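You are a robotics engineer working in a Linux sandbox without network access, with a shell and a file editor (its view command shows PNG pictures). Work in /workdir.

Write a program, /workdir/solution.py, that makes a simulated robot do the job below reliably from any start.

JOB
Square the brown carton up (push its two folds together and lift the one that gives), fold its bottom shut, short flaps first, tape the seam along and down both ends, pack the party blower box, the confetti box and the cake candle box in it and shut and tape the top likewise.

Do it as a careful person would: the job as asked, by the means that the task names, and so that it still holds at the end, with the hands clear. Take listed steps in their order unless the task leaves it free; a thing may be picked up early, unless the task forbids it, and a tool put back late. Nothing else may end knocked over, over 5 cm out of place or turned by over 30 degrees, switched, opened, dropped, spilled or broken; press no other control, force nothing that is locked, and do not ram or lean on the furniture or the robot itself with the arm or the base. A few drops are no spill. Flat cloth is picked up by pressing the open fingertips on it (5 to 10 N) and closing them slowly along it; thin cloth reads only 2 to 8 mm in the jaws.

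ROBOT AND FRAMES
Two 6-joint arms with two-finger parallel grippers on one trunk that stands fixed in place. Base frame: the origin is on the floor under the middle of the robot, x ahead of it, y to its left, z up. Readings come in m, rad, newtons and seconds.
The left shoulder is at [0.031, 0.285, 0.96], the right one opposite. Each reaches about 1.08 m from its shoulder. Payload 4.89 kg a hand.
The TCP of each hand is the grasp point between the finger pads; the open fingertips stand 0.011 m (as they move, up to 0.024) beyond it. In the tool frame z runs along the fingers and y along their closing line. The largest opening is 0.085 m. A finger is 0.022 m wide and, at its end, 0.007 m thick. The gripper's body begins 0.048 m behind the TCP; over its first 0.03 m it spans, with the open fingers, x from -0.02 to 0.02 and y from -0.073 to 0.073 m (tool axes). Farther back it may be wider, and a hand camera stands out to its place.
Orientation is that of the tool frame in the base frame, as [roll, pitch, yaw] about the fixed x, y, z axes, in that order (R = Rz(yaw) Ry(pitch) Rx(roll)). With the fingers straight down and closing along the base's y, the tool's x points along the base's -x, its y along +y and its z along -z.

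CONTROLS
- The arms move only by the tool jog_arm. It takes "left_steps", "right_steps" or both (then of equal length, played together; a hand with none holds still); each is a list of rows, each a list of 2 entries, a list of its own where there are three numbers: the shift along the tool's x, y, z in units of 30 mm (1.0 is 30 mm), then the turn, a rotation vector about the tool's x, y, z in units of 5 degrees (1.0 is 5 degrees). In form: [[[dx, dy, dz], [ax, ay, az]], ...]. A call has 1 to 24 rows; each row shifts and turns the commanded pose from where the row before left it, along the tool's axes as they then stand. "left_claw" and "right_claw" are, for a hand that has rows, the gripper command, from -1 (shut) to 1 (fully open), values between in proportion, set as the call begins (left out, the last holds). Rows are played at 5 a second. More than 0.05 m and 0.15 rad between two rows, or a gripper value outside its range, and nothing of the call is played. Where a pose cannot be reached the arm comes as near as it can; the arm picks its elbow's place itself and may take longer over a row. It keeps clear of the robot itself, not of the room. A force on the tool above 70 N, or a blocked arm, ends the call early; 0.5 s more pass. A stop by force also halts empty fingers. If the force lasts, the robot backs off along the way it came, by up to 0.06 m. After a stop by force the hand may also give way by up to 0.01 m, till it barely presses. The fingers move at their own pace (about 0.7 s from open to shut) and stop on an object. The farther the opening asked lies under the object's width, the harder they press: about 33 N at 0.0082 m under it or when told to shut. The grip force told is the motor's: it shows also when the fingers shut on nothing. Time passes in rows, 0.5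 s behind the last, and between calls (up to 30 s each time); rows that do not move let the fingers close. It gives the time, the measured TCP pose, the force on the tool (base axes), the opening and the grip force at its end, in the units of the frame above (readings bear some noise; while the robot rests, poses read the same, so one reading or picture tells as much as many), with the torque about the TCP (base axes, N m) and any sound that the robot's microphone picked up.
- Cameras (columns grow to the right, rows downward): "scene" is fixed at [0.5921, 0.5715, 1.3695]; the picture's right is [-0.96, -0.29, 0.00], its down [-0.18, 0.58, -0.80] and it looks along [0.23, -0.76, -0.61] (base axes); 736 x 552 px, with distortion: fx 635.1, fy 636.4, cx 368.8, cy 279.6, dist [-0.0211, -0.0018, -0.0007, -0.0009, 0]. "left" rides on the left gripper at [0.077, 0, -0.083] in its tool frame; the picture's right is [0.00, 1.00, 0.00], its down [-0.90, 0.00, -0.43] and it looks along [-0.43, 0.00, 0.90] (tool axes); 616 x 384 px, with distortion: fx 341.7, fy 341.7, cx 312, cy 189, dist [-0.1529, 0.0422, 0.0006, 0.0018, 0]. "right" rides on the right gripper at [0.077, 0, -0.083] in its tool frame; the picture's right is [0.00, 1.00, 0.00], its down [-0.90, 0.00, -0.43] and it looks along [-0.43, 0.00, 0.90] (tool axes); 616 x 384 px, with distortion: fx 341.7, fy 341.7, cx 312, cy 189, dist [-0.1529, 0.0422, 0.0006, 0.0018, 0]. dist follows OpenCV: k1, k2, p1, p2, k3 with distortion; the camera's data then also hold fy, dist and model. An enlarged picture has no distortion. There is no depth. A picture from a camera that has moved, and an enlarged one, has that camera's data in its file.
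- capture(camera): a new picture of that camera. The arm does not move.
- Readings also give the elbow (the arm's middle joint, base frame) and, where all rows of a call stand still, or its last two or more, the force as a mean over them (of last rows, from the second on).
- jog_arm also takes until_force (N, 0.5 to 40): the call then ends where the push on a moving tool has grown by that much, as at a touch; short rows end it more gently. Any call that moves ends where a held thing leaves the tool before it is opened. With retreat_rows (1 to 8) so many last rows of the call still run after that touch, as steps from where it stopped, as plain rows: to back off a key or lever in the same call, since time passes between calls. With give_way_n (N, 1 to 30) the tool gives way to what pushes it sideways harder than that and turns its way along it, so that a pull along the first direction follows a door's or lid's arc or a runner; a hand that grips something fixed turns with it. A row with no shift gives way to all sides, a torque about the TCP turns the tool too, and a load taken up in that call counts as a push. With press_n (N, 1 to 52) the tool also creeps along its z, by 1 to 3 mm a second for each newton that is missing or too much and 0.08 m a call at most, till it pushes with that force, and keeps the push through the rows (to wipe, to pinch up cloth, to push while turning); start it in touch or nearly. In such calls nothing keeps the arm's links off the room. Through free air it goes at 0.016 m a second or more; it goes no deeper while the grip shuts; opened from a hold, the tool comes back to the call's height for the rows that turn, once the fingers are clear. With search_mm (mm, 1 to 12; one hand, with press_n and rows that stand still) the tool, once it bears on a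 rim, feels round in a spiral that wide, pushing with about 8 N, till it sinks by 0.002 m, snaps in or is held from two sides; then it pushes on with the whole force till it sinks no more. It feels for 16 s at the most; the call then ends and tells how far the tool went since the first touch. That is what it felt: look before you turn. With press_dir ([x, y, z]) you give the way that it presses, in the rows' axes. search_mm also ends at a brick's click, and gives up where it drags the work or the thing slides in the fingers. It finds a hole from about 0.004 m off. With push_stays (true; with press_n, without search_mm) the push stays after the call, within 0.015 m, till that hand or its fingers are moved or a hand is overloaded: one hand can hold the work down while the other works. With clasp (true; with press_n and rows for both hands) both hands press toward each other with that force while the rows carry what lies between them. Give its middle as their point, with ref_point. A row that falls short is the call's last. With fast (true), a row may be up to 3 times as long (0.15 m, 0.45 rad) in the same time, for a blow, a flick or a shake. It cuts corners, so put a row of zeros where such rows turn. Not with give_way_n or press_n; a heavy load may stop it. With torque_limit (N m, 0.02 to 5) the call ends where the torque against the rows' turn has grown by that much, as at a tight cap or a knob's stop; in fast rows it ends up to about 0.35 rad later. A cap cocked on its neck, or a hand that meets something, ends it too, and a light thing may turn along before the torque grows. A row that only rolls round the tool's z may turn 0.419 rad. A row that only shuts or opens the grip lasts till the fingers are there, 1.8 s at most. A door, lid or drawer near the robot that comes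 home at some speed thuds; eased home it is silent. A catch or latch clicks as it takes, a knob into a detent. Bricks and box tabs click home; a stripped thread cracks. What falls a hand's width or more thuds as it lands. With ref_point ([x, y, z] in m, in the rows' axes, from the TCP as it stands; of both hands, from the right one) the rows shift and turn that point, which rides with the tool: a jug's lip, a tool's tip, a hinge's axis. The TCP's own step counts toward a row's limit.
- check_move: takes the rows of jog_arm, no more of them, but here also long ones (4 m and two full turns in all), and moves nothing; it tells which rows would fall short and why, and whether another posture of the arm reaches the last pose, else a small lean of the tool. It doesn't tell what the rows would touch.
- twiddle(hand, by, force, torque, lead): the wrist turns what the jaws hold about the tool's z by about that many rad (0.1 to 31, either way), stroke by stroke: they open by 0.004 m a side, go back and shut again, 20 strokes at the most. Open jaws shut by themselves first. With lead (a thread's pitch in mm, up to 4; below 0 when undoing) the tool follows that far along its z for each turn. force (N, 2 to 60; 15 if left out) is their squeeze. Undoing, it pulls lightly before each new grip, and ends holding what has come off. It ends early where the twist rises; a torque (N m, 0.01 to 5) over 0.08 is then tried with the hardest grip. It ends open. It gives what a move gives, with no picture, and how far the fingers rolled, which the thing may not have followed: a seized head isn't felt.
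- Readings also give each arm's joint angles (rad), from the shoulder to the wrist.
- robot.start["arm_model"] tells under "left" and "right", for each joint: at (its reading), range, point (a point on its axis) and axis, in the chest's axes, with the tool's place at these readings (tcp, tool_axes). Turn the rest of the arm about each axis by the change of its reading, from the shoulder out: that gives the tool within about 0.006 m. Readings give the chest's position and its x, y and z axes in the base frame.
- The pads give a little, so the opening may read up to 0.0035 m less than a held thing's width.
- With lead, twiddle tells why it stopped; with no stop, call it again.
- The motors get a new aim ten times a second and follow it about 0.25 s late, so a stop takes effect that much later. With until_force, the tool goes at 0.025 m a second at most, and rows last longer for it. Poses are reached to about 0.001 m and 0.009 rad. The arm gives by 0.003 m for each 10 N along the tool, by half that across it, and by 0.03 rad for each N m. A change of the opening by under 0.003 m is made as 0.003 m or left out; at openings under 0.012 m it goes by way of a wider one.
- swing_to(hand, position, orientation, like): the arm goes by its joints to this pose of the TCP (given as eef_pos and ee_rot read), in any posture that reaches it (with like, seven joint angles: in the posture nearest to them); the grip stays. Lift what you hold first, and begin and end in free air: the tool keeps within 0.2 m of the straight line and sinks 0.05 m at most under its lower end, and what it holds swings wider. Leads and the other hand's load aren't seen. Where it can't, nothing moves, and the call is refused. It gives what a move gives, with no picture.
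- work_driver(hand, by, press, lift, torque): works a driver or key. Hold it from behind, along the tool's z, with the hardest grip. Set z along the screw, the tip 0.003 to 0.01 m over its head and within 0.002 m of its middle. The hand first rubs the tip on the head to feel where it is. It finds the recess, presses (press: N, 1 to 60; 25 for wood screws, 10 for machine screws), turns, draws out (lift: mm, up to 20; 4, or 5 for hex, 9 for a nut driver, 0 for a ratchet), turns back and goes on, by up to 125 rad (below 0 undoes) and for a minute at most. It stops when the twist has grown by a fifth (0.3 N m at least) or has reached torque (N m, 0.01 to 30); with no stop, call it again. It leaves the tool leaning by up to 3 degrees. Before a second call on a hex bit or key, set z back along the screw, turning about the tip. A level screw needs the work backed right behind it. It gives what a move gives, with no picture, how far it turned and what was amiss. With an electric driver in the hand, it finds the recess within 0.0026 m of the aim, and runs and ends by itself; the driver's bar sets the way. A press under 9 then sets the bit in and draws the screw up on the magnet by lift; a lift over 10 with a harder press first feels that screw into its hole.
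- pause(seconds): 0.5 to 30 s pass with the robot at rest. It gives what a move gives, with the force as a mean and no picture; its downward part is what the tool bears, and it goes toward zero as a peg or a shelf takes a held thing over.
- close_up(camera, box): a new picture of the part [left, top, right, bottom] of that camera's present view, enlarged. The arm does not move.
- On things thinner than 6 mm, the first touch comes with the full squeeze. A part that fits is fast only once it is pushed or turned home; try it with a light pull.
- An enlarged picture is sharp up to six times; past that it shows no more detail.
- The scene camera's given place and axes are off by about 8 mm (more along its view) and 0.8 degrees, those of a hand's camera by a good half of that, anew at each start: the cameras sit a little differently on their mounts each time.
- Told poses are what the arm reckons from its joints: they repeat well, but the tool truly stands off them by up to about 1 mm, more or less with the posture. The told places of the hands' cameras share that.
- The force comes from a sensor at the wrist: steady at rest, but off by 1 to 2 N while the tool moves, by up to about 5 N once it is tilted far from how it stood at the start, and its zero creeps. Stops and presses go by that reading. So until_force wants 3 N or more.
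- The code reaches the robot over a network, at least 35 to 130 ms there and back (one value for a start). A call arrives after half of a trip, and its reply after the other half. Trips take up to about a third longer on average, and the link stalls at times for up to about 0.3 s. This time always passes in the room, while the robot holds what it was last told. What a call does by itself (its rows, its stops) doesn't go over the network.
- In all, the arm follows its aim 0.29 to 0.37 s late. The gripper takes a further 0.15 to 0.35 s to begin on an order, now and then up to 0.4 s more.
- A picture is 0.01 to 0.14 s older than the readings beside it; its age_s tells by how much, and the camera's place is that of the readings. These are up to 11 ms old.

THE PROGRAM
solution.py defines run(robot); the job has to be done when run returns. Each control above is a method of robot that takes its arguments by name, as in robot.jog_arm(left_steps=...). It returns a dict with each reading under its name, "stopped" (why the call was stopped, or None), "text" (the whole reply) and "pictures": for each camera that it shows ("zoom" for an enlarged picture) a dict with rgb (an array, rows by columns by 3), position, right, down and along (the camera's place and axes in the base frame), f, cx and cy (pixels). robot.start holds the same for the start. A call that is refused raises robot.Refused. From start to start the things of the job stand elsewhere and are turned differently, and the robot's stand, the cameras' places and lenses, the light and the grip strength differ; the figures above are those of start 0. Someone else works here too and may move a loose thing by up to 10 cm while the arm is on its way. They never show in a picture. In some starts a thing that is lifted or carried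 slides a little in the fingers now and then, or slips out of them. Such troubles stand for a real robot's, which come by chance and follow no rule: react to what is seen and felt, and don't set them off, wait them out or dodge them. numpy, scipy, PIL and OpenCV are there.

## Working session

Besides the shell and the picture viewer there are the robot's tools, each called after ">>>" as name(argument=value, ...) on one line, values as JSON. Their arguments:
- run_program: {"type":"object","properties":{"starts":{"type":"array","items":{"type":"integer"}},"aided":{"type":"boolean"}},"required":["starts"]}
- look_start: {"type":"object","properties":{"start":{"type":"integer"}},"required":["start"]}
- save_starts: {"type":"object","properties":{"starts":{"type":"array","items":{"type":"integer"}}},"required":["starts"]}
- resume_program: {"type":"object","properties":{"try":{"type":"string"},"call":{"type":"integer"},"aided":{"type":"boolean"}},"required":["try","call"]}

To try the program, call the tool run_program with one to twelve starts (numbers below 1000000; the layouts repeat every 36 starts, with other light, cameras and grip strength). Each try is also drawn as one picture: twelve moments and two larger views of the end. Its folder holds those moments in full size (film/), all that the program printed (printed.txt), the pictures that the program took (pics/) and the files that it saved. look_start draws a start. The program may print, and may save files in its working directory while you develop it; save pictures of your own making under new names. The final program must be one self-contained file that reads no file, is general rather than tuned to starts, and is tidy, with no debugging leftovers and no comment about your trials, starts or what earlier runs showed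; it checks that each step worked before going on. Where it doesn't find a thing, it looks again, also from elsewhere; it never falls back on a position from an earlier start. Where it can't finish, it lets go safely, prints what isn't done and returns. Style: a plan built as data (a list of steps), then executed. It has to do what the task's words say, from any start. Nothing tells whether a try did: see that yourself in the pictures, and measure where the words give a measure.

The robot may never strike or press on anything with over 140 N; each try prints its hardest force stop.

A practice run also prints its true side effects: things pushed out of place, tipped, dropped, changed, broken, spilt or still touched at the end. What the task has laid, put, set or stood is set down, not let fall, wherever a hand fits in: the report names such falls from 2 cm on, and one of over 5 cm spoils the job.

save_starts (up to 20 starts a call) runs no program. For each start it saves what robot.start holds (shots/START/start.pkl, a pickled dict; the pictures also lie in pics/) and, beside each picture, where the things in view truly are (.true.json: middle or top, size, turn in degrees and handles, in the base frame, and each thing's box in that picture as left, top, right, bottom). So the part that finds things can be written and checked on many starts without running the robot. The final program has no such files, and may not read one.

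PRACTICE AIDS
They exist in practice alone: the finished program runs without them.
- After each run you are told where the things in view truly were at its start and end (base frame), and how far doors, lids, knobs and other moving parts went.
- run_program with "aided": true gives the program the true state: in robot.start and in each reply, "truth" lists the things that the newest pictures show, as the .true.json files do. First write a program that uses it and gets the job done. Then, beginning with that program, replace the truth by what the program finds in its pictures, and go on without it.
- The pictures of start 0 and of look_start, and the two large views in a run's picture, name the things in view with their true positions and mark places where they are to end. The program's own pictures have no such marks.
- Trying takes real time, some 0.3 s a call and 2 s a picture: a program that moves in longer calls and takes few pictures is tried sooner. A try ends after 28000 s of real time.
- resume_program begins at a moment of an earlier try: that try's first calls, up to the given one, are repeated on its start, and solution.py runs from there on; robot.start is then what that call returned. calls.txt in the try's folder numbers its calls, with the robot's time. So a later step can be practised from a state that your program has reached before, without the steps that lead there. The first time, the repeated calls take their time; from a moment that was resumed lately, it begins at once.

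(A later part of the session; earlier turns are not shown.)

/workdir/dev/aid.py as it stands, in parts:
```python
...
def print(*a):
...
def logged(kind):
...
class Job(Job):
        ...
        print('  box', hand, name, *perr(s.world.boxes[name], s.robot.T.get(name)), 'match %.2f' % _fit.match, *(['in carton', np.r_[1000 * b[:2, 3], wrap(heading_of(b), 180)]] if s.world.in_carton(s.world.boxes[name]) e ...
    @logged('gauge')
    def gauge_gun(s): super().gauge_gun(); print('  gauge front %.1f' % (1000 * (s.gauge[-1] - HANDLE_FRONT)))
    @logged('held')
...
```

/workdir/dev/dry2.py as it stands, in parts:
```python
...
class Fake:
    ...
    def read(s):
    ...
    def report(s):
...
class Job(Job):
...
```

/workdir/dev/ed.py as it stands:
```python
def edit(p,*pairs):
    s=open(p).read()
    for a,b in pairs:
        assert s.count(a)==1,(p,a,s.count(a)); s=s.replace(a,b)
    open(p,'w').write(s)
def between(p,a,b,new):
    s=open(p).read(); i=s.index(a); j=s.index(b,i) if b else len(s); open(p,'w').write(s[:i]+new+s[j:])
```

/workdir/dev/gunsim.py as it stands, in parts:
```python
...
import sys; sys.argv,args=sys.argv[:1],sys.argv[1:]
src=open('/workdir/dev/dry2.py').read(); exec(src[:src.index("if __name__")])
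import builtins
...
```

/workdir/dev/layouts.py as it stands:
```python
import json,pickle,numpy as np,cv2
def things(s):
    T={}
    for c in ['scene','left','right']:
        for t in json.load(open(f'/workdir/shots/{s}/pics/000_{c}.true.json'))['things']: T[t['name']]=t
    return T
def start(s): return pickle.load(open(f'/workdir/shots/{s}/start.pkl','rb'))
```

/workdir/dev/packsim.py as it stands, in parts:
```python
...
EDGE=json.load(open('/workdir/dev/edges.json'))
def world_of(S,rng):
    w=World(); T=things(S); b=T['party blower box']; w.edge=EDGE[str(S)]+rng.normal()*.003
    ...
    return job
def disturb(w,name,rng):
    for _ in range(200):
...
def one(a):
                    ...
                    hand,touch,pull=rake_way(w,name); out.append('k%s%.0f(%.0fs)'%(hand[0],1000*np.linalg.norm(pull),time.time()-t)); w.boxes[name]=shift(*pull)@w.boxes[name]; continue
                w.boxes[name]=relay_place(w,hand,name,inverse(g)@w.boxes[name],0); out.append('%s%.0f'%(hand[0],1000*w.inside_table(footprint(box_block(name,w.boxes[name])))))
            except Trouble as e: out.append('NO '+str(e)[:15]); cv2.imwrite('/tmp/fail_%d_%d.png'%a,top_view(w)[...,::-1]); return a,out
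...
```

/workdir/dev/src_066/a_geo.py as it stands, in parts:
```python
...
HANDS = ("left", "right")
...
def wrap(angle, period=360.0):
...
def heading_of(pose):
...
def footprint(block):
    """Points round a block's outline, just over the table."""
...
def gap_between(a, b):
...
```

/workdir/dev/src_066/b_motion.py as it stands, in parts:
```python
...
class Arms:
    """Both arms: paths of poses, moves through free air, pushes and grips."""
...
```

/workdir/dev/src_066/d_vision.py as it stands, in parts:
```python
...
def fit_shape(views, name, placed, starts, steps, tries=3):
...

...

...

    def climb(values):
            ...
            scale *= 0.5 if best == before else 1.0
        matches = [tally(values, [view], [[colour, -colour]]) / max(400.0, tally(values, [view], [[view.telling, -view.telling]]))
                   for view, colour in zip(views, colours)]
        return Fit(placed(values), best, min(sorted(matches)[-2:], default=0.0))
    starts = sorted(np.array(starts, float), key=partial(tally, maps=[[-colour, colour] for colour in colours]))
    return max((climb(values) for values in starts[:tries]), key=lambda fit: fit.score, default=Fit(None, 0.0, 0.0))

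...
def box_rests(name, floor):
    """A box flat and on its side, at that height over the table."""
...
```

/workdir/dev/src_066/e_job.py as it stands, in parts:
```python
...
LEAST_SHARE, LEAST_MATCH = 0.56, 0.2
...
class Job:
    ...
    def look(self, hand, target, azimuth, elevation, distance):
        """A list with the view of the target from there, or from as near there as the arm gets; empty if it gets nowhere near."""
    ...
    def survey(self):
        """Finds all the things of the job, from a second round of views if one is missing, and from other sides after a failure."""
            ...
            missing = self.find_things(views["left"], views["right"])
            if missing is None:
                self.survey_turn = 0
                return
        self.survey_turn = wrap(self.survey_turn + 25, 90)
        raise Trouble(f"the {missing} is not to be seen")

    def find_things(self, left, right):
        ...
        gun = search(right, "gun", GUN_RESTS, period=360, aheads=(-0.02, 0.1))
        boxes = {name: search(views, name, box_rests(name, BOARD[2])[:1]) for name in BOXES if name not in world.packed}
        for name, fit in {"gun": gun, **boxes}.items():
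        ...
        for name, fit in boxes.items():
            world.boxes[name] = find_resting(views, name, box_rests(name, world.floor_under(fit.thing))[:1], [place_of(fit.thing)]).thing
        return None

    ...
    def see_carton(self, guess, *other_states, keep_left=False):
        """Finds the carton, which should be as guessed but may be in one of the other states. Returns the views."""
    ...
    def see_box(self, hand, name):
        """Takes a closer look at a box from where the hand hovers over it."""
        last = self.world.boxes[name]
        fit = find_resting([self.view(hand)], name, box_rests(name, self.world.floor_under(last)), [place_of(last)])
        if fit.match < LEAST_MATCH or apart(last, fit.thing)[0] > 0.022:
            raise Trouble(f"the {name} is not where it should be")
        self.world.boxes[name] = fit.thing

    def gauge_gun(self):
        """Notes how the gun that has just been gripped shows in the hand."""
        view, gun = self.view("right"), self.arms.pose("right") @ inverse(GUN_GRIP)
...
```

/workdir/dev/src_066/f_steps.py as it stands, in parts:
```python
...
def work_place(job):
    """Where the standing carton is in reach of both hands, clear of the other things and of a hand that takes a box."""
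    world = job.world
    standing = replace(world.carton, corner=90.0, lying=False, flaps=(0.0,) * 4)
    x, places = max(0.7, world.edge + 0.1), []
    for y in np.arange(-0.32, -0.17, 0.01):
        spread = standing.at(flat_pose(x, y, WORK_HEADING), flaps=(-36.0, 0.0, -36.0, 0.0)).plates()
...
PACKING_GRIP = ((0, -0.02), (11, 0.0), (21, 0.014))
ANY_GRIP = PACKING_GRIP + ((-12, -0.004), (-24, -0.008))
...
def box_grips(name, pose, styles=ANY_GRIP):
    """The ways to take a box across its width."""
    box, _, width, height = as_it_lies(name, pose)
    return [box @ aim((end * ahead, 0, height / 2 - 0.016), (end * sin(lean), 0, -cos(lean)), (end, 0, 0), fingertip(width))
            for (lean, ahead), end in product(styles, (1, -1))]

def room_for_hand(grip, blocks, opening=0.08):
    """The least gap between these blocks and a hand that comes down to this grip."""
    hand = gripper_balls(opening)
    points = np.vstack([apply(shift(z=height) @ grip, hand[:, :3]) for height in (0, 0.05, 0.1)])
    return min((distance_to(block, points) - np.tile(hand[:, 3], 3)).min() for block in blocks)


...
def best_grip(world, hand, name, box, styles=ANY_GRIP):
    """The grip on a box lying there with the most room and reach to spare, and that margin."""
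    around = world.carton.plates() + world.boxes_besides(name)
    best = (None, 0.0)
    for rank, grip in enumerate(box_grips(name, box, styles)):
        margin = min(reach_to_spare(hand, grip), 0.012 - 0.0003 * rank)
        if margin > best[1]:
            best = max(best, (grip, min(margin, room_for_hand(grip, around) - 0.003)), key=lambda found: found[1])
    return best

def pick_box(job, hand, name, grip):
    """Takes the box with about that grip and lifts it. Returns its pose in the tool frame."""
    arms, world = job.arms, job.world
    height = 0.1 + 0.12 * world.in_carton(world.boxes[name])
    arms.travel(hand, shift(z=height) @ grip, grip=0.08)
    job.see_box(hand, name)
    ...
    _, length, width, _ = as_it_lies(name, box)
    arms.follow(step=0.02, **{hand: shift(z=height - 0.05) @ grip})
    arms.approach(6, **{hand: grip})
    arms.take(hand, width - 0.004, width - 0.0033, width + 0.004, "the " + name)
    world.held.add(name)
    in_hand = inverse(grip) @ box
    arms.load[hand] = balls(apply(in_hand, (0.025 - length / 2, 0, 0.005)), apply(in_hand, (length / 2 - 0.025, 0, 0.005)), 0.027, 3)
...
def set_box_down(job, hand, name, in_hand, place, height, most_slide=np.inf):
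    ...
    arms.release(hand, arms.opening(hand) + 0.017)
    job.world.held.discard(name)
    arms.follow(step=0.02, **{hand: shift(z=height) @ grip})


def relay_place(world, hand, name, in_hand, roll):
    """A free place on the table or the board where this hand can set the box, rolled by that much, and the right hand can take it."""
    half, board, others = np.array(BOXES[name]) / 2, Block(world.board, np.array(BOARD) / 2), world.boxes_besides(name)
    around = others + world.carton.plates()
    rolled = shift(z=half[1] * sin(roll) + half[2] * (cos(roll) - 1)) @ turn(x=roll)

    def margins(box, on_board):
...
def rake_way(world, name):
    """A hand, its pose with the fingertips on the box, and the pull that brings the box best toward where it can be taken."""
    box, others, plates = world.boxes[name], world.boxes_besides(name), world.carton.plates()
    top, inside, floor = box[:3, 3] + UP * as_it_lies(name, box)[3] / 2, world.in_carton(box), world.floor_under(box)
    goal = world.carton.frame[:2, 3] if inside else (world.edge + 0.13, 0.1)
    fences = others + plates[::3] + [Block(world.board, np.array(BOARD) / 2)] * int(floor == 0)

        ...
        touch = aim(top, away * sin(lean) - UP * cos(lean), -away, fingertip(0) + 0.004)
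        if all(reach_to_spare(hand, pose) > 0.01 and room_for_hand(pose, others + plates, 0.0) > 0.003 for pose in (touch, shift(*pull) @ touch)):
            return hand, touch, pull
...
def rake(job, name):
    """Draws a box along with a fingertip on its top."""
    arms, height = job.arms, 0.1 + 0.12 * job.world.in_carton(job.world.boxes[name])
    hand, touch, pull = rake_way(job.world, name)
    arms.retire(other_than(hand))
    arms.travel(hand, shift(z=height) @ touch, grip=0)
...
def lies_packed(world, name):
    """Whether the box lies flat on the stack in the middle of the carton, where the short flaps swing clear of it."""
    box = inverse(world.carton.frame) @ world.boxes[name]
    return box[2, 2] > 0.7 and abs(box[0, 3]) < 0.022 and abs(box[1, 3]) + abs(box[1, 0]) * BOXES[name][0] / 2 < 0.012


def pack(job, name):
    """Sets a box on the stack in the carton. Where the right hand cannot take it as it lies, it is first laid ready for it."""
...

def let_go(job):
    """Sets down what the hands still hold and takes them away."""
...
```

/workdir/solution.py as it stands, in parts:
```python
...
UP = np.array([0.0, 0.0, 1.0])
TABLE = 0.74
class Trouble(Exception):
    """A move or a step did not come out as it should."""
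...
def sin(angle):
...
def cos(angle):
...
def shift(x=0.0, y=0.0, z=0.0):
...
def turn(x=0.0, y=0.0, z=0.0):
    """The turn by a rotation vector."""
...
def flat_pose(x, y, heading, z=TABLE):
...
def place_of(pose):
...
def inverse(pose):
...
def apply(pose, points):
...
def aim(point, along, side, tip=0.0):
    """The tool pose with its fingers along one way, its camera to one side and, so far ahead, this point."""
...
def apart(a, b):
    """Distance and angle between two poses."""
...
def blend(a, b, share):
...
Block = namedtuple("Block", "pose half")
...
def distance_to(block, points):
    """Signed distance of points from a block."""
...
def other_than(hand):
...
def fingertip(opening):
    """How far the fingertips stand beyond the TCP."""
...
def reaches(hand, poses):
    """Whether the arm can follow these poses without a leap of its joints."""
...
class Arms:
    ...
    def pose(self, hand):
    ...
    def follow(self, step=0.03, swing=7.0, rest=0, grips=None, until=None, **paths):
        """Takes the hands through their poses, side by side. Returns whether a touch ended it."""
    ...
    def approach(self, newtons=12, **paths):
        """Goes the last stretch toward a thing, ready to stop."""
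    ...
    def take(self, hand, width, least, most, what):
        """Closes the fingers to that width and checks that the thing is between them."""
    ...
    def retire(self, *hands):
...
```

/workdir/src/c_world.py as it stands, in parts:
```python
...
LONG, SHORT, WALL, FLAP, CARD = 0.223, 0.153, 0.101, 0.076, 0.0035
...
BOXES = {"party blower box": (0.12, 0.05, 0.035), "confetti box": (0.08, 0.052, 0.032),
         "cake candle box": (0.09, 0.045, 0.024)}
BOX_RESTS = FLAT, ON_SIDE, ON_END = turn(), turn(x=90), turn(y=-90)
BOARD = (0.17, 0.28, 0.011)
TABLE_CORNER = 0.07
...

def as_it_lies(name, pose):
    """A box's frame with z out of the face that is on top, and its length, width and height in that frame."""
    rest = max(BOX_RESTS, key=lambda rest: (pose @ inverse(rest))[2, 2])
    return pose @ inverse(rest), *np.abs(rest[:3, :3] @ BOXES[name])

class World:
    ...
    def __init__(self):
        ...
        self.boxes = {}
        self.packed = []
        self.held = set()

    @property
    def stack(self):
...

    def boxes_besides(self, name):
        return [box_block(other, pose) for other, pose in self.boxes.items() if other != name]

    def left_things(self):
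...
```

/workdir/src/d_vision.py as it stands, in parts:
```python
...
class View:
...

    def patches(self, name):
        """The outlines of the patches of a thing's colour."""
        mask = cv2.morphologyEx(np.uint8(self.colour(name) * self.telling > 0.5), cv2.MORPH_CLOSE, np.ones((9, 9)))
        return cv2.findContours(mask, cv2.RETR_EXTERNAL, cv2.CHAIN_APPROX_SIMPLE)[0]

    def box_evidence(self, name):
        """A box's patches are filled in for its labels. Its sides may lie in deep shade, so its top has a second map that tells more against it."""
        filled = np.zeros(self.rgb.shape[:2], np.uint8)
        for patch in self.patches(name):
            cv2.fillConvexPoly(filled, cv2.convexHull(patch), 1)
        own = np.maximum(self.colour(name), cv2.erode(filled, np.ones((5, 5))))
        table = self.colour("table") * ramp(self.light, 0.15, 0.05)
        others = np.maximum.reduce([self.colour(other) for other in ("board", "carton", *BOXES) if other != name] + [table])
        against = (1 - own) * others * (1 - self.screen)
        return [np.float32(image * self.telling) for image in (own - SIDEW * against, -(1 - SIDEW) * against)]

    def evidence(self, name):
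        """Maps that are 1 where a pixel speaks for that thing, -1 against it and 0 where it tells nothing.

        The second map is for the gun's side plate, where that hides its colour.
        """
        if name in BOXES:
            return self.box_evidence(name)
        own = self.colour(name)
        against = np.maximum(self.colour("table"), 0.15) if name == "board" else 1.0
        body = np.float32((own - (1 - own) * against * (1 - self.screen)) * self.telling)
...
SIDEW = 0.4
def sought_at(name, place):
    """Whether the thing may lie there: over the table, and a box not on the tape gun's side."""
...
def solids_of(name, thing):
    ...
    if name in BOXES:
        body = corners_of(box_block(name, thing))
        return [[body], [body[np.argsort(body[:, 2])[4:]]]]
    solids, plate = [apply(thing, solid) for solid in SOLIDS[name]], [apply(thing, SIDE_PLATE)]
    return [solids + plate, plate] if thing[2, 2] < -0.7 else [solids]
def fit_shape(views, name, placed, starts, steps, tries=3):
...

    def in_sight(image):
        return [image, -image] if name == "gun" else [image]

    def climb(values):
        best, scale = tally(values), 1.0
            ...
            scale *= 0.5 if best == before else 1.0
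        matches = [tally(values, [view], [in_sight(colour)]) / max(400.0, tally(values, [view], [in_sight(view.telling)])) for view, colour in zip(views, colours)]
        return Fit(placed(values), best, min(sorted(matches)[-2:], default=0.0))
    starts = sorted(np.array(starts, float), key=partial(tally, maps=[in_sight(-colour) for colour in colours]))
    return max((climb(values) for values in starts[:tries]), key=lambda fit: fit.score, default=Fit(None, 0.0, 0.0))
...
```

```bash
cd /workdir && cat > /tmp/e1.py <<'EOF'
exec(open('/workdir/dev/ed.py').read())
V='/workdir/src/d_vision.py'; W='/workdir/src/c_world.py'; J='/workdir/src/e_job.py'; F='/workdir/src/f_steps.py'
between(V,'    def patches(self, name):','def sought_at','''    def patches(self, name):
        """The outlines of the patches of a thing's colour."""
        mask = cv2.morphologyEx(np.uint8(self.colour(name) * self.telling > 0.5), cv2.MORPH_CLOSE, np.ones((9, 9)))
        return cv2.findContours(mask, cv2.RETR_EXTERNAL, cv2.CHAIN_APPROX_SIMPLE)[0]

    def evidence(self, name):
        """Maps that are 1 where a pixel speaks for that thing, -1 against it and 0 where it tells nothing.

        A box's patches are filled in for its labels. The second map is for the gun's side plate, where that hides its colour.
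        """
        own = self.colour(name)
        if name in BOXES:
            filled = np.zeros(own.shape, np.uint8)
            for patch in self.patches(name):
                cv2.fillConvexPoly(filled, cv2.convexHull(patch), 1)
            own = np.maximum(own, cv2.erode(filled, np.ones((5, 5))))
            table = self.colour("table") * ramp(self.light, 0.15, 0.05)
            against = np.maximum.reduce([self.colour(other) for other in ("board", "carton", *BOXES) if other != name] + [table])
        else:
            against = np.maximum(self.colour("table"), 0.15) if name == "board" else 1.0
        body = np.float32((own - (1 - own) * against * (1 - self.screen)) * self.telling)
        return [body, -body - np.float32(0.5 * own)]


''')
edit(V,('''        body = corners_of(box_block(name, thing))
        return [[body], [body[np.argsort(body[:, 2])[4:]]]]
''','''        return [[corners_of(box_block(name, thing))]]
'''),('''    def in_sight(image):
        return [image, -image] if name == "gun" else [image]

''',''),
('''        matches = [tally(values, [view], [in_sight(colour)]) / max(400.0, tally(values, [view], [in_sight(view.telling)])) for view, colour in zip(views, colours)]
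''','''        matches = [tally(values, [view], [[colour, -colour]]) / max(400.0, tally(values, [view], [[view.telling, -view.telling]]))
                   for view, colour in zip(views, colours)]
'''),('maps=[in_sight(-colour) for colour in colours]','maps=[[-colour, colour] for colour in colours]'))
edit(W,('''        self.packed = []
''','''        self.packed = []
        self.handled = set()
        self.failed_grips = []
'''),
('''    def boxes_besides(self, name):
        return [box_block(other, pose) for other, pose in self.boxes.items() if other != name]
''','''    def settled(self, name, pose):
        """A box's pose made level, and set on what is under it, where it is nearly so."""
        frame, _, _, height = as_it_lies(name, pose)
        if frame[2, 2] < cos(LEAST_TILT):
            return pose
        rested = TABLE + self.floor_under(pose) + height / 2
        return flat_pose(*place_of(frame), rested if abs(pose[2, 3] - rested) < 0.012 else pose[2, 3]) @ inverse(frame) @ pose

    def boxes_besides(self, name):
        return [box_block(other, pose) for other, pose in self.boxes.items() if other != name]

    def around(self, name):
        """What a hand may meet on its way to that thing: the carton, the stack in it and the other boxes."""
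        stack = Block(self.carton.frame @ shift(z=self.stack / 2), np.array([0.06, 0.026, self.stack / 2]))
        return self.carton.plates() + [stack] * bool(self.packed) + self.boxes_besides(name)
'''),
('''BOARD = (0.17''','''LEAST_TILT = 15
BOARD = (0.17'''))
edit(J,('''            if missing is None:
                self.survey_turn = 0
                return
''','''            if missing is None:
                for name in self.world.handled:
                    self.study_box(name)
                self.survey_turn = 0
                return
'''),
('search(views, name, box_rests(name, BOARD[2])[:1])','search(views, name, [shift(z=BOARD[2] + BOXES[name][2] / 2)])'),
('''            world.boxes[name] = find_resting(views, name, box_rests(name, world.floor_under(fit.thing))[:1], [place_of(fit.thing)]).thing
''','''            flat = shift(z=world.floor_under(fit.thing) + BOXES[name][2] / 2)
            world.boxes[name] = find_resting(views, name, [flat], [place_of(fit.thing)]).thing
'''),
('''        last = self.world.boxes[name]
        fit = find_resting([self.view(hand)], name, box_rests(name, self.world.floor_under(last)), [place_of(last)])
''','''        last = self.world.boxes[name]
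        place = place_of(as_it_lies(name, last)[0])
        fit = find_resting([self.view(hand)], name, [inverse(flat_pose(*place)) @ last], [place])
'''),
('''    def gauge_gun(self):
''','''    def study_box(self, name):
        """Looks from several sides at a box that may have tumbled."""
        world, views = self.world, []
        near = world.boxes[name][:3, 3]
        for hand, azimuth in (("right", -165), ("right", -95), ("left", 95), ("left", 165)):
            self.arms.retire(other_than(hand))
            views += self.look(hand, near, azimuth, 72 if world.in_carton(world.boxes[name]) else 58, 0.36)
        fit = find_tumbled(views, name, near, world.carton.plates())
        if fit.match < LEAST_MATCH:
            raise Trouble(f"it is not to be seen how the {name} lies")
        world.boxes[name] = world.settled(name, fit.thing)

    def gauge_gun(self):
'''))
edit(F,('''    world = job.world
    things = world.carton.plates() + world.boxes_besides(None)
    return reaches("right", [shift(z=share * height) @ grip for share in (1, 0.5, 0)]) and room_for_hand(grip, things) > 0
''','''    return reaches("right", [shift(z=share * height) @ grip for share in (1, 0.5, 0)]) and room_for_hand(grip, job.world.around("gun")) > 0
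'''),
('''    box, _, width, height = as_it_lies(name, pose)
    return [box @ aim((end * ahead, 0, height / 2 - 0.016), (end * sin(lean), 0, -cos(lean)), (end, 0, 0), fingertip(width))
''','''    box, length, width, height = as_it_lies(name, pose)
    return [box @ aim((end * ahead * (length > height), 0, height / 2 - 0.016), (end * sin(lean), 0, -cos(lean)), (end, 0, 0), fingertip(width))
'''),
('''    points = np.vstack([apply(shift(z=height) @ grip, hand[:, :3]) for height in (0, 0.05, 0.1)])
    return min((distance_to(block, points) - np.tile(hand[:, 3], 3)).min() for block in blocks)
''','''    points = apply(grip, hand[:, :3]) + np.arange(0, 0.16, 0.025)[:, None, None] * UP
    return min((distance_to(block, points) - hand[:, 3]).min() for block in blocks)
'''),
('''    around = world.carton.plates() + world.boxes_besides(name)
    best = (None, 0.0)
''','''    around, best = world.around(name), (None, 0.0)
'''),
('''        if margin > best[1]:
''','''        if margin > best[1] and not any(np.all(np.less(apart(grip, failed), (0.01, 8))) for failed in world.failed_grips):
'''),
('''def pick_box(job, hand, name, grip):
    """Takes the box with about that grip and lifts it. Returns its pose in the tool frame."""
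    arms, world = job.arms, job.world
    height = 0.1 + 0.12 * world.in_carton(world.boxes[name])
''','''def lift_at(world, box):
    """How high the hand goes over a box lying there: in the carton or close by it, over the flaps."""
    return 0.22 if distance_to(world.carton.block, box[:3, 3]) < 0.02 else 0.1


def pick_box(job, hand, name, grip):
    """Takes the box with about that grip and lifts it. Returns its pose in the tool frame."""
    arms, world = job.arms, job.world
    height = lift_at(world, world.boxes[name])
'''),
('''    arms.follow(step=0.02, **{hand: shift(z=height - 0.05) @ grip})
    arms.approach(6, **{hand: grip})
    arms.take(hand, width - 0.004, width - 0.0033, width + 0.004, "the " + name)
    world.held.add(name)
''','''    world.handled.add(name)
    world.failed_grips.append(grip)
    arms.follow(step=0.02, grips={hand: min(0.08, width + 0.035)}, **{hand: shift(z=height - 0.05) @ grip})
    arms.approach(6, **{hand: grip})
    arms.take(hand, width - 0.004, width - 0.0033, width + 0.004, "the " + name)
    world.failed_grips.clear()
    world.held.add(name)
'''),
('''    job.world.held.discard(name)
    arms.follow(step=0.02, **{hand: shift(z=height) @ grip})
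''','''    job.world.held.discard(name)
    tipped = as_it_lies(name, place)[0][2, 2] < cos(LEAST_TILT)
    if tipped:
        arms.follow(step=0.008, **{hand: arms.aimed[hand] @ shift(z=-0.03)})
    arms.follow(step=0.02, **{hand: shift(z=height) @ grip @ shift(z=-0.03 * tipped)})
'''),
('''def relay_place(world, hand, name, in_hand, roll):
    """A free place on the table or the board where this hand can set the box, rolled by that much, and the right hand can take it."""
    half, board, others = np.array(BOXES[name]) / 2, Block(world.board, np.array(BOARD) / 2), world.boxes_besides(name)
    around = others + world.carton.plates()
    rolled = shift(z=half[1] * sin(roll) + half[2] * (cos(roll) - 1)) @ turn(x=roll)
''','''def relay_place(world, hand, name, in_hand):
    """A free place on the table or the board where this hand can set the box and the right hand can take it.

    A box that was not lying flat is set on an edge, from where it settles flat.
    """
    half, board, others = np.array(BOXES[name]) / 2, Block(world.board, np.array(BOARD) / 2), world.boxes_besides(name)
    around, rolled = world.around(name), blend(FLAT, rest_of(world.boxes[name]), 0.5)
    rolled = shift(z=np.abs(rolled[2, :3]) @ half - half[2]) @ rolled
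'''),
('''    top, inside, floor = box[:3, 3] + UP * as_it_lies(name, box)[3] / 2, world.in_carton(box), world.floor_under(box)
''','''    frame, _, _, height = as_it_lies(name, box)
    top, inside, floor = apply(frame, UP * height / 2), world.in_carton(box), world.floor_under(box)
'''),
('''    box, others, plates = world.boxes[name], world.boxes_besides(name), world.carton.plates()
''','''    box, around = world.boxes[name], world.around(name)
'''),
('fences = others + plates[::3] + [','fences = world.boxes_besides(name) + world.carton.plates()[::3] + ['),
('room_for_hand(pose, others + plates, 0.0)','room_for_hand(pose, around, 0.0)'),
('''    arms, height = job.arms, 0.1 + 0.12 * job.world.in_carton(job.world.boxes[name])
    hand, touch, pull = rake_way(job.world, name)
''','''    arms, height = job.arms, lift_at(job.world, job.world.boxes[name])
    hand, touch, pull = rake_way(job.world, name)
    job.world.handled.add(name)
'''),
('''    return box[2, 2] > 0.7 and abs(box[0, 3])''','''    on_stack = box[2, 2] > cos(LEAST_TILT) and abs(box[2, 3] - BOXES[name][2] / 2 - world.stack) < 0.005
    return on_stack and abs(box[0, 3])'''))
between(F,'def pack(job, name):','def let_go(job)','''def bring_nearer(job, name):
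    """Sets a box on the stack in the carton or, where the right hand cannot take it as it lies, lays it ready for that."""
    world = job.world
    flat = rest_of(world.boxes[name]) is FLAT
    ways = [("right", PACKING_GRIP)] * flat + [("left", ANY_GRIP), ("right", ANY_GRIP)]
    for hand, styles in ways:
        grip, _ = best_grip(world, hand, name, world.boxes[name], styles)
        if grip is not None:
            break
    else:
        return rake(job, name)
    job.arms.retire(other_than(hand))
    in_hand = pick_box(job, hand, name, grip)
    if styles == PACKING_GRIP:
        place = world.carton.frame @ shift(z=world.stack + BOXES[name][2] / 2) @ turn(z=180 * (in_hand[0, 0] > 0))
        set_box_down(job, hand, name, in_hand, place, 0.205 - world.stack, most_slide=0.012)
        job.see_box(hand, name)
    else:
        set_box_down(job, hand, name, in_hand, relay_place(world, hand, name, in_hand), 0.1)
        if not flat:
            job.survey()


def pack(job, name):
    world = job.world
    for _ in range(9):
        if lies_packed(world, name):
            world.packed.append(name)
            world.handled.discard(name)
            del world.boxes[name]
            job.see_carton(world.carton)
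            return
        bring_nearer(job, name)
    raise Trouble(f"the {name} does not come to lie in the carton")


''')
edit(W,('''def as_it_lies(name, pose):
    """A box's frame with z out of the face that is on top, and its length, width and height in that frame."""
    rest = max(BOX_RESTS, key=lambda rest: (pose @ inverse(rest))[2, 2])
''','''def rest_of(pose):
    return max(BOX_RESTS, key=lambda rest: (pose @ inverse(rest))[2, 2])


def as_it_lies(name, pose):
    """A box's frame with z out of the face that is on top, and its length, width and height in that frame."""
    rest = rest_of(pose)
'''))
EOF
python3 /tmp/e1.py && sed -i 's/relay_place(w,hand,name,inverse(g)@w.boxes\[name\],0)/relay_place(w,hand,name,inverse(g)@w.boxes[name])/' dev/packsim.py && python3 dev/build.py && python3 -m pyflakes solution.py 2>&1 | head; cat dev/revis.py dev/dry2.py | head -150
```

```text
1909 lines
python3.13: No module named pyflakes
"""revis.py RUNGLOB [kinds]: replays the saved looks through the present vision code"""
exec(open('/workdir/dev/data.py').read())
from types import SimpleNamespace
def world_at(s):
    w=World(); vars(w).update({k:copy(v) for k,v in s.items()}); w.carton=w.carton and Carton(**w.carton); w.other_states=[Carton(**c) for c in w.other_states]; return w
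def cerr(c,T):
    t=true_carton(T,c)
    return None if t is None else np.r_[1000*np.linalg.norm(c.frame[:2,3]-t.frame[:2,3]),abs(c.heading-t.heading),abs(c.corner-t.corner),np.abs(np.subtract(c.flaps,t.flaps))]
def one(run):
    out=[]; shares=[]; wrong=[]; errs=[]; matches=[]
    import builtins; globals()['print']=lambda *a:None
    for d in looks(run):
        V=views_of(d); tag=d['file'][-10:-4]+' '+d['step'][:22]
        if d['kind'] not in KINDS: continue
        j=Job.__new__(Job); j.world=world_at(d['before']); j.mounts={h:Mount(*m) for h,m in d['mounts'].items()}
        if d['kind']=='carton':
            R=[v for v,p in zip(V,d['pics'])][:2]; F=[find_carton(R,Carton(**a),j.mounts['right'],()) for a in d['args']]; c,_,s=max(F,key=lambda f:f[2]); shares.append(s); e=cerr(c,d['truth'])
            wrong+=sorted(f[2] for f in F)[:-1] if len(F)>1 and F[0][0].flaps!=F[1][0].flaps and 'stand' not in tag else []
            if e is not None: errs.append(e)
            if s<0.65 or e is not None and (e>[5,2,3,8,15,8,15]).any(): out.append('   %s share %.2f err %s'%(tag,s,e if e is None else e.round()))
        if d['kind']=='survey' and len(V)>=7:
            fits=[]; old=globals()['find_resting']; globals()['find_resting']=lambda v,n,*a:(fits.append((n,old(v,n,*a))),fits[-1][1])[1]
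            miss=j.find_things([v for v,p in zip(V,d['pics'][:7]) if p['camera']=='left'],[v for v,p in zip(V,d['pics'][:7]) if p['camera']=='right']); globals()['find_resting']=old
            matches+=[f.match for n,f in fits]; w=j.world; T=d['truth']; bad=[]
            if not miss:
                e=cerr(w.carton,T)
                if e is not None and (e>[5,2,3,8,15,8,15]).any(): bad.append(('carton',e.round()))
                for n,b in [*w.boxes.items(),('red tape gun',w.gun@shift(-0.1415,0.05))]:
                    if n in T and np.linalg.norm(b[:2,3]-T[n]['centre'][:2])>0.012: bad.append((n[:8],np.round(1000*(b[:3,3]-T[n]['centre'])),T[n]['tilt']))
            mid=[(n[:4],round(f.match,2)) for n,f in fits if 0.1<f.match<0.33 and n!='gun']
            if miss or bad or mid: out.append('   %s miss %s %s matches %s'%(tag,miss,bad,mid))
    return '\n'.join(['%s share min %.2f med %.2f wrong max %.2f maxerr %s match min %.2f'%(run[-13:],min(shares or [0]),np.median(shares or [0]),max(wrong or [0]),np.max(errs or [[0]],0).round(),min(matches or [0]))]+out)
if __name__=='__main__':
    KINDS=sys.argv[2:] or ('carton','survey')
    from multiprocessing import Pool
    import builtins
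    with Pool(2) as P:
        for l in P.imap(one,sorted(glob.glob('/workdir/runs/'+sys.argv[1]))): ('\n' in l or 'carton' in KINDS) and builtins.print(l,flush=True)
"""dry2.py [starts]: runs the plan on a kinematic stand-in and reports clearances per step"""
import sys,json,pickle,os,time
sys.path.insert(0,'/workdir/dev')
from build import source
from layouts import things,start
exec(compile(source(notes=True),'solution','exec'))
A=open('/workdir/dev/aid.py').read(); exec(A[A.index('def show'):A.index('RESUME = None')])
EDGE=json.load(open('/workdir/dev/edges.json'))
MORE=json.load(open('/workdir/dev/more.json')) if os.path.exists('/workdir/dev/more.json') else {}
class Fake:
    class Refused(Exception): pass
    def __init__(s,S):
        st=start(S); s.cmd={h:pose_of(st[h+'_eef_pos'],Rotation.from_euler('xyz',st[h+'_ee_rot']).as_matrix()) for h in HANDS}
        s.q={h:joints_for(h,s.cmd[h]) for h in HANDS}; s.w=dict(left=.085,right=.085); s.t=0; s.calls=0; s.pics=0; s.worst={}; s.tag=''; s.start=s.read()
    def read(s):
        d=dict(time=s.t,stopped=None,text='')
        for h in HANDS:
            q=s.q[h]; d.update({h+'_eef_pos':s.cmd[h][:3,3],h+'_ee_rot':Rotation.from_matrix(s.cmd[h][:3,:3]).as_euler('xyz'),h+'_wrist_force':[0,0,0],h+'_grip_width':s.w[h],h+'_joint angles':[q[0],q[1],0,*q[2:]]})
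        return d
    def note(s,k,v):
        w=s.worst.setdefault(s.tag,{}); w[k]=min(w.get(k,9),v)
    def check(s,moved):
        X={}; W=s.job.world
        for h in HANDS:
            if h in moved:
                q=joints_for(h,s.cmd[h]); H=h[0]
                if q is None: s.note(H+'ik',-1); s.worst[s.tag][H+'ik@']=-s.calls; continue
                s.note(H+'jump',0.6-np.abs(q-s.q[h]).max()); s.q[h]=q; s.note(H+'elb',q[2])
        for h in HANDS:
            C=np.vstack([gripper_balls(s.w[h]),s.job.arms.load[h]]); X[h]=B=arm_balls(h,s.q[h],C); H=h[0]
            if h not in moved: continue
            n=len(B)-len(s.job.arms.load[h]); fingers=np.zeros(len(B),bool); fingers[n-9:n-6]=fingers[n-3:]=True
            O=W.obstacles(); D=lambda b,m=slice(None):(distance_to(b,B[m,:3])-B[m,3]).min()
            s.note(H+'tab',D(O[0],~fingers)); s.note(H+'far',D(O[1])); s.note(H+'stand',D(O[2],slice(7,None)))
            s.note(H+'own',gap_of_balls(B[:17],B[26:]))
            for b in W.left_things(): s.note(H+'things',D(b,~fingers if 'pack' in s.tag else slice(None)))
            for b in W.right_things(): s.note(H+'gun',D(b,~fingers if 'tape' in s.tag else slice(None)))
        s.note('arms',gap_of_balls(X['left'],X['right']))
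    def jog_arm(s,**k):
        rows={h:k[h+'_steps'] for h in HANDS if k.get(h+'_steps')}; s.calls+=1
        for h in rows:
            if k.get(h+'_claw') is not None: s.w[h]=0.0425*(k[h+'_claw']+1)
            if k.get(h+'_claw')==-1 and not np.abs(rows[h]).max()>1e-6: s.w[h]=0.023 if 'tape' in s.tag else 0.0035
            if 0.04<s.w[h]<0.049 and k.get(h+'_claw') is not None and 'pack' in s.tag: s.w[h]+=0.002
        N=len(next(iter(rows.values())))
        for i in range(N):
            for h in rows:
                d,r=rows[h][i]; assert np.linalg.norm(d)*.03<=.05 and np.radians(np.linalg.norm(r)*5)<=.15
                s.cmd[h]=s.cmd[h]@shift(*np.array(d)*.03)@turn(*np.array(r)*5)
            s.t+=.2
            if i%2==0 or i==N-1: s.check(rows)
        s.t+=.7
        return s.read()
    def check_move(s,**k): s.checks=getattr(s,'checks',0)+1; return dict(text='')
    def capture(s,camera): s.pics+=1; return dict(pictures={camera:{}})
    LIM=dict(ik=0,jump=-0.5,elb=0.35,tab=0.008,stand=0.03,own=0.01,arms=0.025)
    def report(s):
        return ['%s: %s'%(t,', '.join(b)) for t,w in s.worst.items() for _ in [w.pop('arms') if 'tape' in t and w['arms']>0 else 0] for b in [['%s %.3f'%(k,v) for k,v in w.items() if v<s.LIM.get(k if k=='arms' else k[1:],0.006)]] if b]
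def dry_push(s,newtons,within,give=0.0004,zero=None,**ways):
    s.follow(**{h:shift(*w*within*0.5)@s.aimed[h] for h,w in ways.items()})
Arms.push=dry_push
def layout(S):
    T=things(S); T.update(MORE.get(str(S),{})); return T
class V:
    def remounted(s,e): return s
def box_slide(*a): return 0
def tape_gaps(*a): return []
class Job(Job):
    def __init__(s,robot): super().__init__(robot); robot.job=s
    def note(s,text): s.robot.tag=text
    def view(s,hand): s.robot.pics+=1; return V()
    def find_things(s,left,right):
        w=s.world; T=layout(s.robot.S); b=T['party blower box']
        if w.carton: return
        c=T.get('brown carton',dict(centre=[.85,-.2],yaw=-90)); f=flat_pose(*c['centre'][:2],c['yaw']+90)@shift(y=-SHORT/2)
        w.carton=Carton(f[0,3],f[1,3],heading_of(f)); w.edge=EDGE[str(s.robot.S)]
        w.gun=true_gun(T.get('red tape gun',dict(centre=[w.edge+.21,f[1,3]-.33],yaw=0)))
        w.board=true_pose(T.get('order board',dict(centre=[*b['centre'][:2],.745],yaw=b['yaw']+2))); w.boxes={n:true_pose(T[n]) for n in BOXES}; w.left_end=corners_of(Block(w.board,np.array(BOARD)/2))[:,1].max()-0.005
    def note_carton(s,views,states,starts=()): s.world.other_states=[]; return True
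    def see_gun(s): s.look("right", apply(s.world.gun, (-0.185, 0.04, 0)), 180, 76, 0.38)
    def see_box(s,hand,name): s.view(hand)
    def gauge_gun(s): s.view('right')
    def grip_on_gun(s,m): s.view('right'); return GUN_GRIP
_rake=rake
def rake(job,name):
    pull=rake_way(job.world,name)[2]; _rake(job,name); job.world.boxes[name]=shift(*pull)@job.world.boxes[name]
def one(S):
    r=Fake(S); r.S=S; t=time.time(); out=[]
    globals()['print']=lambda *a:'is packed' in a[0] or out.append(' '.join(map(str,a))[:110])
    run(r); c=r.job.world.carton
    return '%2d t=%.0f chk %d calls %d pics %d cpu %.0f C(%.2f %.2f) '%(S,r.t,getattr(r,'checks',0),r.calls,r.pics,time.time()-t,c.x,c.y)+' | '.join(r.report()+out)
if __name__=='__main__':
    from multiprocessing import Pool
    for a in sys.argv[1:]:
        if '=' in a: exec(a)
    import builtins
    with Pool(2) as P:
        for l in P.imap(one,[int(a) for a in sys.argv[1:] if '=' not in a] or range(36)): builtins.print(l,flush=True)
```

```bash
cd /workdir && export OMP_NUM_THREADS=1 OPENBLAS_NUM_THREADS=1 && (time python3 dev/packsim.py 3) 2>&1 | tail -42
```

```text
0 R R R || 
1 l70 R l70 R R || 
2 R R l70 R || 
3 l70 R R l70 R || 
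4 l70 R l70 R R || 
5 l70 R l70 R l70 R || 
6 R R R || 
7 R R R || 
8 l70 R l70 R R || 
9 R R R || 
10 R R R || 
11 R R R || 
12 l70 R R l70 R || 
13 l70 R R l70 R || 
14 R R R || 
15 l70 R kl90(0s) l70 R R || l70 R kl90(0s) l70 R * l70 R
16 R l70 R R || 
17 l70 R l70 R l70 R || 
18 R R R || 
19 l70 R l70 R R || 
20 R R R || 
21 R R R || 
22 R R l70 R || 
23 l70 R R l70 R || 
24 l70 R l70 R R || 
25 R R R || 
26 R l70 R R || 
27 R R l70 R || 
28 R l70 R R || 
29 R kl90(0s) R R || R kl90(0s) R * R | R * kl90(0s) R R
30 l70 R l70 R R || 
31 R R R || 
32 R R R || 
33 l70 R l70 R l70 R || 
34 l70 R l70 R R || 
35 R R R || 

real	0m41.271s
user	1m21.288s
sys	0m0.095s
```

```bash
cd /workdir && export OMP_NUM_THREADS=1 OPENBLAS_NUM_THREADS=1 && python3 - <<'EOF'
exec(open('/workdir/dev/ed.py').read())
edit('/workdir/dev/dry2.py',("    def see_box(s,hand,name): s.view(hand)\n","    def see_box(s,hand,name): s.view(hand)\n    def study_box(s,name):\n        for hand, azimuth in ((\"right\", -165), (\"right\", -95), (\"left\", 95), (\"left\", 165)): s.arms.retire(other_than(hand)); s.look(hand, s.world.boxes[name][:3,3], azimuth, 58, 0.36)\n"))
edit('/workdir/dev/aid.py',("    @logged('gauge')\n","""    def study_box(s, name):
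        R = s.robot; k = len(R.pics); super().study_box(name); b = s.world.boxes[name]; t = R.T.get(name); f, _, _, h = as_it_lies(name, b)
        print('  study', name, 'views', len(R.pics) - k, 'at', np.round(1000 * b[:3, 3]), 'h %.0f tilt %.0f' % (1000 * h, np.degrees(np.arccos(min(1, f[2, 2])))), *(['err', np.round(1000 * (b[:3, 3] - t['centre'])), 'yaw %.0f' % wrap(heading_of(f) - t['yaw'], 180), 'true tilt', t['tilt']] if t else []), 'in carton' * s.world.in_carton(b))
    @logged('gauge')
"""))
EOF
(time python3 dev/dry2.py) 2>&1 | cut -c1-220 | tail -42
```

```text
 0 t=775 chk 8 calls 267 pics 68 cpu 4 C(0.72 -0.20) 
 1 t=844 chk 6 calls 298 pics 72 cpu 5 C(0.70 -0.20) 
 2 t=814 chk 8 calls 283 pics 70 cpu 5 C(0.72 -0.20) 
 3 t=843 chk 8 calls 297 pics 72 cpu 5 C(0.70 -0.20) 
 4 t=838 chk 6 calls 297 pics 72 cpu 5 C(0.70 -0.20) 
 5 t=889 chk 6 calls 316 pics 74 cpu 6 C(0.78 -0.20) 
 6 t=773 chk 10 calls 266 pics 68 cpu 4 C(0.70 -0.20) pack the party blower box: relb 0.346
 7 t=772 chk 10 calls 267 pics 68 cpu 4 C(0.70 -0.25) stand it up, bottom on top: rstand 0.026
 8 t=862 chk 8 calls 302 pics 72 cpu 5 C(0.78 -0.23) check the top's tape: relb 0.280
 9 t=776 chk 8 calls 266 pics 68 cpu 4 C(0.70 -0.25) 
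10 t=799 chk 8 calls 272 pics 68 cpu 4 C(0.70 -0.20) 
11 t=799 chk 8 calls 272 pics 68 cpu 4 C(0.70 -0.20) 
12 t=832 chk 6 calls 297 pics 72 cpu 5 C(0.70 -0.20) 
13 t=845 chk 6 calls 298 pics 72 cpu 6 C(0.70 -0.20) 
14 t=770 chk 8 calls 266 pics 68 cpu 4 C(0.70 -0.20) 
15 t=948 chk 6 calls 335 pics 85 cpu 6 C(0.78 -0.20) pack the confetti box: relb 0.283 | pack the cake candle box: relb 0.286
16 t=807 chk 6 calls 282 pics 70 cpu 5 C(0.70 -0.20) 
17 t=886 chk 6 calls 313 pics 74 cpu 7 C(0.70 -0.20) 
18 t=782 chk 8 calls 270 pics 68 cpu 4 C(0.72 -0.20) 
19 t=847 chk 6 calls 299 pics 72 cpu 6 C(0.70 -0.20) 
20 t=772 chk 8 calls 268 pics 68 cpu 4 C(0.70 -0.20) 
21 t=779 chk 8 calls 267 pics 68 cpu 4 C(0.70 -0.20) 
22 t=810 chk 8 calls 282 pics 70 cpu 5 C(0.72 -0.20) pack the cake candle box: relb 0.310
23 t=851 chk 8 calls 297 pics 72 cpu 5 C(0.72 -0.20) 
24 t=858 chk 8 calls 298 pics 72 cpu 5 C(0.70 -0.20) 
25 t=771 chk 9 calls 266 pics 68 cpu 4 C(0.70 -0.22) 
26 t=811 chk 8 calls 284 pics 70 cpu 5 C(0.70 -0.20) 
27 t=832 chk 6 calls 286 pics 70 cpu 5 C(0.70 -0.20) 
28 t=808 chk 8 calls 281 pics 70 cpu 5 C(0.70 -0.20) 
29 t=872 chk 8 calls 299 pics 79 cpu 5 C(0.78 -0.20) pack the confetti box: relb 0.260
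30 t=853 chk 6 calls 301 pics 72 cpu 5 C(0.72 -0.20) 
31 t=773 chk 9 calls 266 pics 68 cpu 4 C(0.70 -0.23) 
32 t=779 chk 9 calls 266 pics 68 cpu 4 C(0.70 -0.23) 
33 t=873 chk 6 calls 311 pics 74 cpu 8 C(0.72 -0.20) pack the party blower box: relb 0.340 | pack the cake candle box: relb 0.243
34 t=836 chk 6 calls 298 pics 72 cpu 5 C(0.72 -0.20) square the carton up: rgun 0.000
35 t=777 chk 9 calls 268 pics 68 cpu 4 C(0.70 -0.24) stand it up, bottom on top: rstand 0.028

real	1m32.047s
user	2m57.549s
sys	0m1.746s
```

```bash
cd /workdir && export OMP_NUM_THREADS=1 OPENBLAS_NUM_THREADS=1 && (time timeout 560 python3 dev/revis.py '064_*' survey) 2>&1 | cut -c1-220 | tail -42
```

```text
real	1m53.006s
user	3m37.604s
sys	0m0.853s
```

```bash
cd /workdir && export OMP_NUM_THREADS=1 OPENBLAS_NUM_THREADS=1 && cat > dev/tumblesim.py <<'EOF'
"""tumblesim.py N: the pack step on the kinematic stand-in, with a box that has tumbled somewhere"""
import sys
src=open('/workdir/dev/dry2.py').read(); exec(src[:src.index('def one(S)')])
P=open('/workdir/dev/packsim.py').read(); from types import SimpleNamespace
exec(P[P.index('def world_of'):P.index('def disturb')])
_sbd=set_box_down
def set_box_down(job,hand,name,in_hand,place,height,most_slide=np.inf):
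    _sbd(job,hand,name,in_hand,place,height,most_slide); w=job.world
    if abs(place[2,2])<0.9:
        w.boxes[name]=flat_pose(*place_of(place),TABLE+w.floor_under(place)+BOXES[name][2]/2)
_take=Arms.take
def take(s,hand,width,least,most,what):
    s.grip(**{hand:width}); s.robot.w[hand]=least+0.001; s.reading=s.robot.read(); s.holding[hand]=(what,least)
Arms.take=take
def one(k):
    rng=np.random.default_rng(k); S=k%36; r=Fake(S); r.S=S; job=Job(r); w=job.world; vars(w).update(vars(world_of(S,rng).world))
    n=int(rng.integers(3)); names=list(BOXES); name=names[n]; w.packed=names[:n]
    for p in w.packed: del w.boxes[p]
    inside=rng.random()<0.4; rest=BOX_RESTS[rng.choice(3,p=[.6,.3,.1])]
    for _ in range(2000):
        xy=apply(w.carton.frame,rng.uniform(-1,1,3)*(0.06,0.09,0))[:2] if inside else (rng.uniform(w.edge+0.03,0.85),rng.uniform(-0.15,0.15))
        p=flat_pose(*xy,rng.uniform(0,360)); h=(np.abs(rest[:3,:3]@BOXES[name]))[2]; p=shift(z=w.floor_under(p)+h/2)@p@rest; b=box_block(name,p)
        if w.in_carton(p)!=inside or w.inside_table(footprint(b))<0: continue
        if min(gap_between(b,o) for o in w.boxes_besides(name)+w.carton.plates()[::3])<0.002: continue
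        if inside and w.packed and w.floor_under(p)==CARD and gap_between(b,w.around(name)[12])<0: continue
        break
    w.boxes[name]=p; w.handled.add(name); r.tag='pack'; out=[]; log=[]
    for f in ('pick_box','rake'):
        def spy(f=f,old=ORIG[f]):
            def g(*a): log.append(f[0]+(a[1][0] if f=='pick_box' else '')); return old(*a)
            return g
        globals()[f]=spy()
    job.arms.retire(*HANDS)
    try: pack(job,name); res='ok'
    except Trouble as e: res='NO '+str(e)
    return '%3d %s %s %s %s: %s %s %s'%(k,name[:5],'in ' if inside else 'out',['flat','side','end '][[rest is x for x in BOX_RESTS].index(True)],np.round(1000*apply(inverse(w.carton.frame),p[:3,3])),' '.join(log),res,' | '.join(r.report()))
ORIG=dict(pick_box=pick_box,rake=rake)
if __name__=='__main__':
    from multiprocessing import Pool
    import builtins
    with Pool(2) as Q:
        for l in Q.imap(one,range(int(sys.argv[1]))): builtins.print(l,flush=True)
EOF
(time timeout 560 python3 dev/tumblesim.py 80) 2>&1 | cut -c1-200 | tail -90
```

```text
  0 confe in  side [18. 21. 66.]: pl NO the left hand cannot reach where it has to go 
  1 cake  out flat [129. 145.  12.]: r pr ok 
  2 cake  out flat [284. 190.  23.]: pr ok 
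  3 confe out side [194. -21.  26.]: pr pr ok 
  4 cake  out end  [252. 235.  45.]: pl pr ok 
  5 party out side [166.  64.  25.]: r pl pr ok pack: relb 0.281
  6 confe out flat [198. 229.  27.]: pr ok 
  7 cake  out flat [324. 247.  23.]: pr ok 
  8 party in  side [ -9. -44.  28.]: r pr pr ok pack: lelb 0.231
  9 cake  out end  [208.  62.  45.]: pl pr ok 
 10 cake  out side [156. -38.  22.]: pl pr ok 
 11 confe in  flat [ -2. -26.  55.]: pr ok 
 12 confe in  flat [-6. -6. 55.]: pr ok 
 13 cake  out side [161. 129.  22.]: pl pr ok 
 14 party out flat [198. -14.  17.]: pr ok 
 15 cake  out flat [135. 164.  12.]: pr ok 
 16 party out side [198.  -2.  25.]: pl pr ok 
 17 cake  out flat [208. 122.  12.]: pr ok 
 18 cake  out end  [167. 215.  45.]: pl pr ok 
 19 cake  out side [176.  73.  22.]: pr pr ok pack: relb 0.345
 20 cake  in  flat [-24.  75.  15.]: r NO no hand gets at the cake candle box 
 21 confe in  side [-19. -11.  66.]: pr pr ok 
 22 confe in  flat [ 36. -14.  55.]: r pr ok 
 23 confe out flat [161. 132.  16.]: pl pr ok pack: relb 0.343
 24 party out side [152. 195.  25.]: pl pr ok 
 25 party out flat [219. 120.  28.]: pr ok 
 26 party out flat [142. 161.  17.]: pl pr ok 
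 27 confe out flat [195. 192.  16.]: pr ok 
 28 cake  in  end  [-19. -58.  48.]: r pl NO the left hand cannot reach where it has to go 
 29 cake  out side [194. 234.  22.]: pl pr ok pack: relb 0.280, lik -1.000, lik@ -16.000
 30 cake  in  flat [-13.  -4.  84.]: pr ok 
 31 party in  flat [ 22. -32.  22.]: r pr ok 
 32 confe out flat [176. 115.  27.]: r pr ok 
 33 party in  flat [ -8. -18.  22.]: r pr ok 
 34 confe in  side [-12.  18.  66.]: pl NO the left hand cannot reach where it has to go 
 35 cake  in  flat [ 5. 55. 15.]: r NO the left hand cannot reach where it has to go 
 36 party out flat [196. 202.  17.]: pr ok 
 37 cake  in  side [-23.   1.  94.]: pl pr ok pack: lelb 0.334
 38 confe out flat [196. 132.  27.]: pr ok 
 39 confe in  flat [-2. 12. 55.]: pr ok 
 40 confe in  flat [  5. -22.  55.]: pr ok 
 41 confe out flat [295. 176.  27.]: pl pr ok 
 42 cake  out flat [136. 173.  12.]: pr ok 
 43 party in  flat [ 4. -3. 22.]: pr ok 
 44 confe out side [194. 264.  26.]: pl pr ok 
 45 party out end  [269. 215.  71.]: pl pr ok 
 46 cake  in  flat [ 22. -80.  15.]: r r NO the left hand cannot reach where it has to go 
 47 cake  out side [167. -18.  22.]: pr pr ok 
 48 confe in  flat [-18.  30.  55.]: pr ok 
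 49 party out end  [120. -28.  60.]: r pl pr ok 
 50 party in  flat [ -0. -44.  21.]: pl NO the left hand cannot reach where it has to go 
 51 party out flat [127.  24.  17.]: r pr ok 
 52 party in  end  [33.  8. 64.]: pl NO the left hand cannot reach where it has to go 
 53 party out flat [298. 133.  28.]: pr ok 
 54 cake  in  side [-14.  58.  26.]: r r r r r r r r r NO the cake candle box does not come to lie in the carton pack: lik -1.000, lik@ -9.000
 55 party in  flat [ -4. -32.  22.]: pr ok 
 56 confe in  side [ 26. -31.  66.]: r NO the left hand cannot reach where it has to go 
 57 confe out flat [179.  97.  27.]: r pr ok 
 58 cake  out flat [273. 196.  23.]: pr ok 
 59 cake  out side [211. 237.  22.]: pl pr ok 
 60 confe out side [180. 102.  37.]: pl pr ok 
 61 cake  out flat [133. -36.  12.]: r NO the left hand cannot reach where it has to go 
 62 confe out side [238. 197.  37.]: pl pr ok 
 63 party in  flat [  2. -41.  21.]: pr ok 
 64 cake  in  end  [  7.   1. 117.]: pl NO the left hand cannot reach where it has to go 
 65 confe out side [241. 218.  37.]: pl pr ok pack: lelb 0.309, relb 0.264, lik -1.000, lik@ -14.000
 66 cake  in  flat [-20. -68.  15.]: r NO the left hand cannot reach where it has to go 
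 67 cake  out end  [188.  62.  45.]: r pl pr ok 
 68 party out flat [311. 190.  28.]: pr ok 
 69 party out flat [295. 120.  17.]: pr ok 
 70 confe in  flat [17. 16. 55.]: pr ok 
 71 party out end  [166. 202.  60.]: pl pr ok 
 72 party out flat [234. 154.  28.]: pr ok 
 73 confe in  flat [-26.  28.  55.]: pr ok 
 74 party in  flat [  1. -50.  21.]: r pr ok 
 75 confe in  end  [20. 61. 43.]: r pl NO the left hand cannot reach where it has to go 
 76 party in  flat [ 1. 36. 21.]: r pr ok pack: lik -1.000, lik@ -8.000
 77 cake  in  side [-41. -29.  94.]: r pl NO the left hand cannot reach where it has to go 
 78 cake  out side [215. 237.  33.]: pl pr ok 
 79 cake  out side [270. 272.  33.]: pl pr ok 

real	0m42.008s
user	1m22.376s
sys	0m0.228s
```

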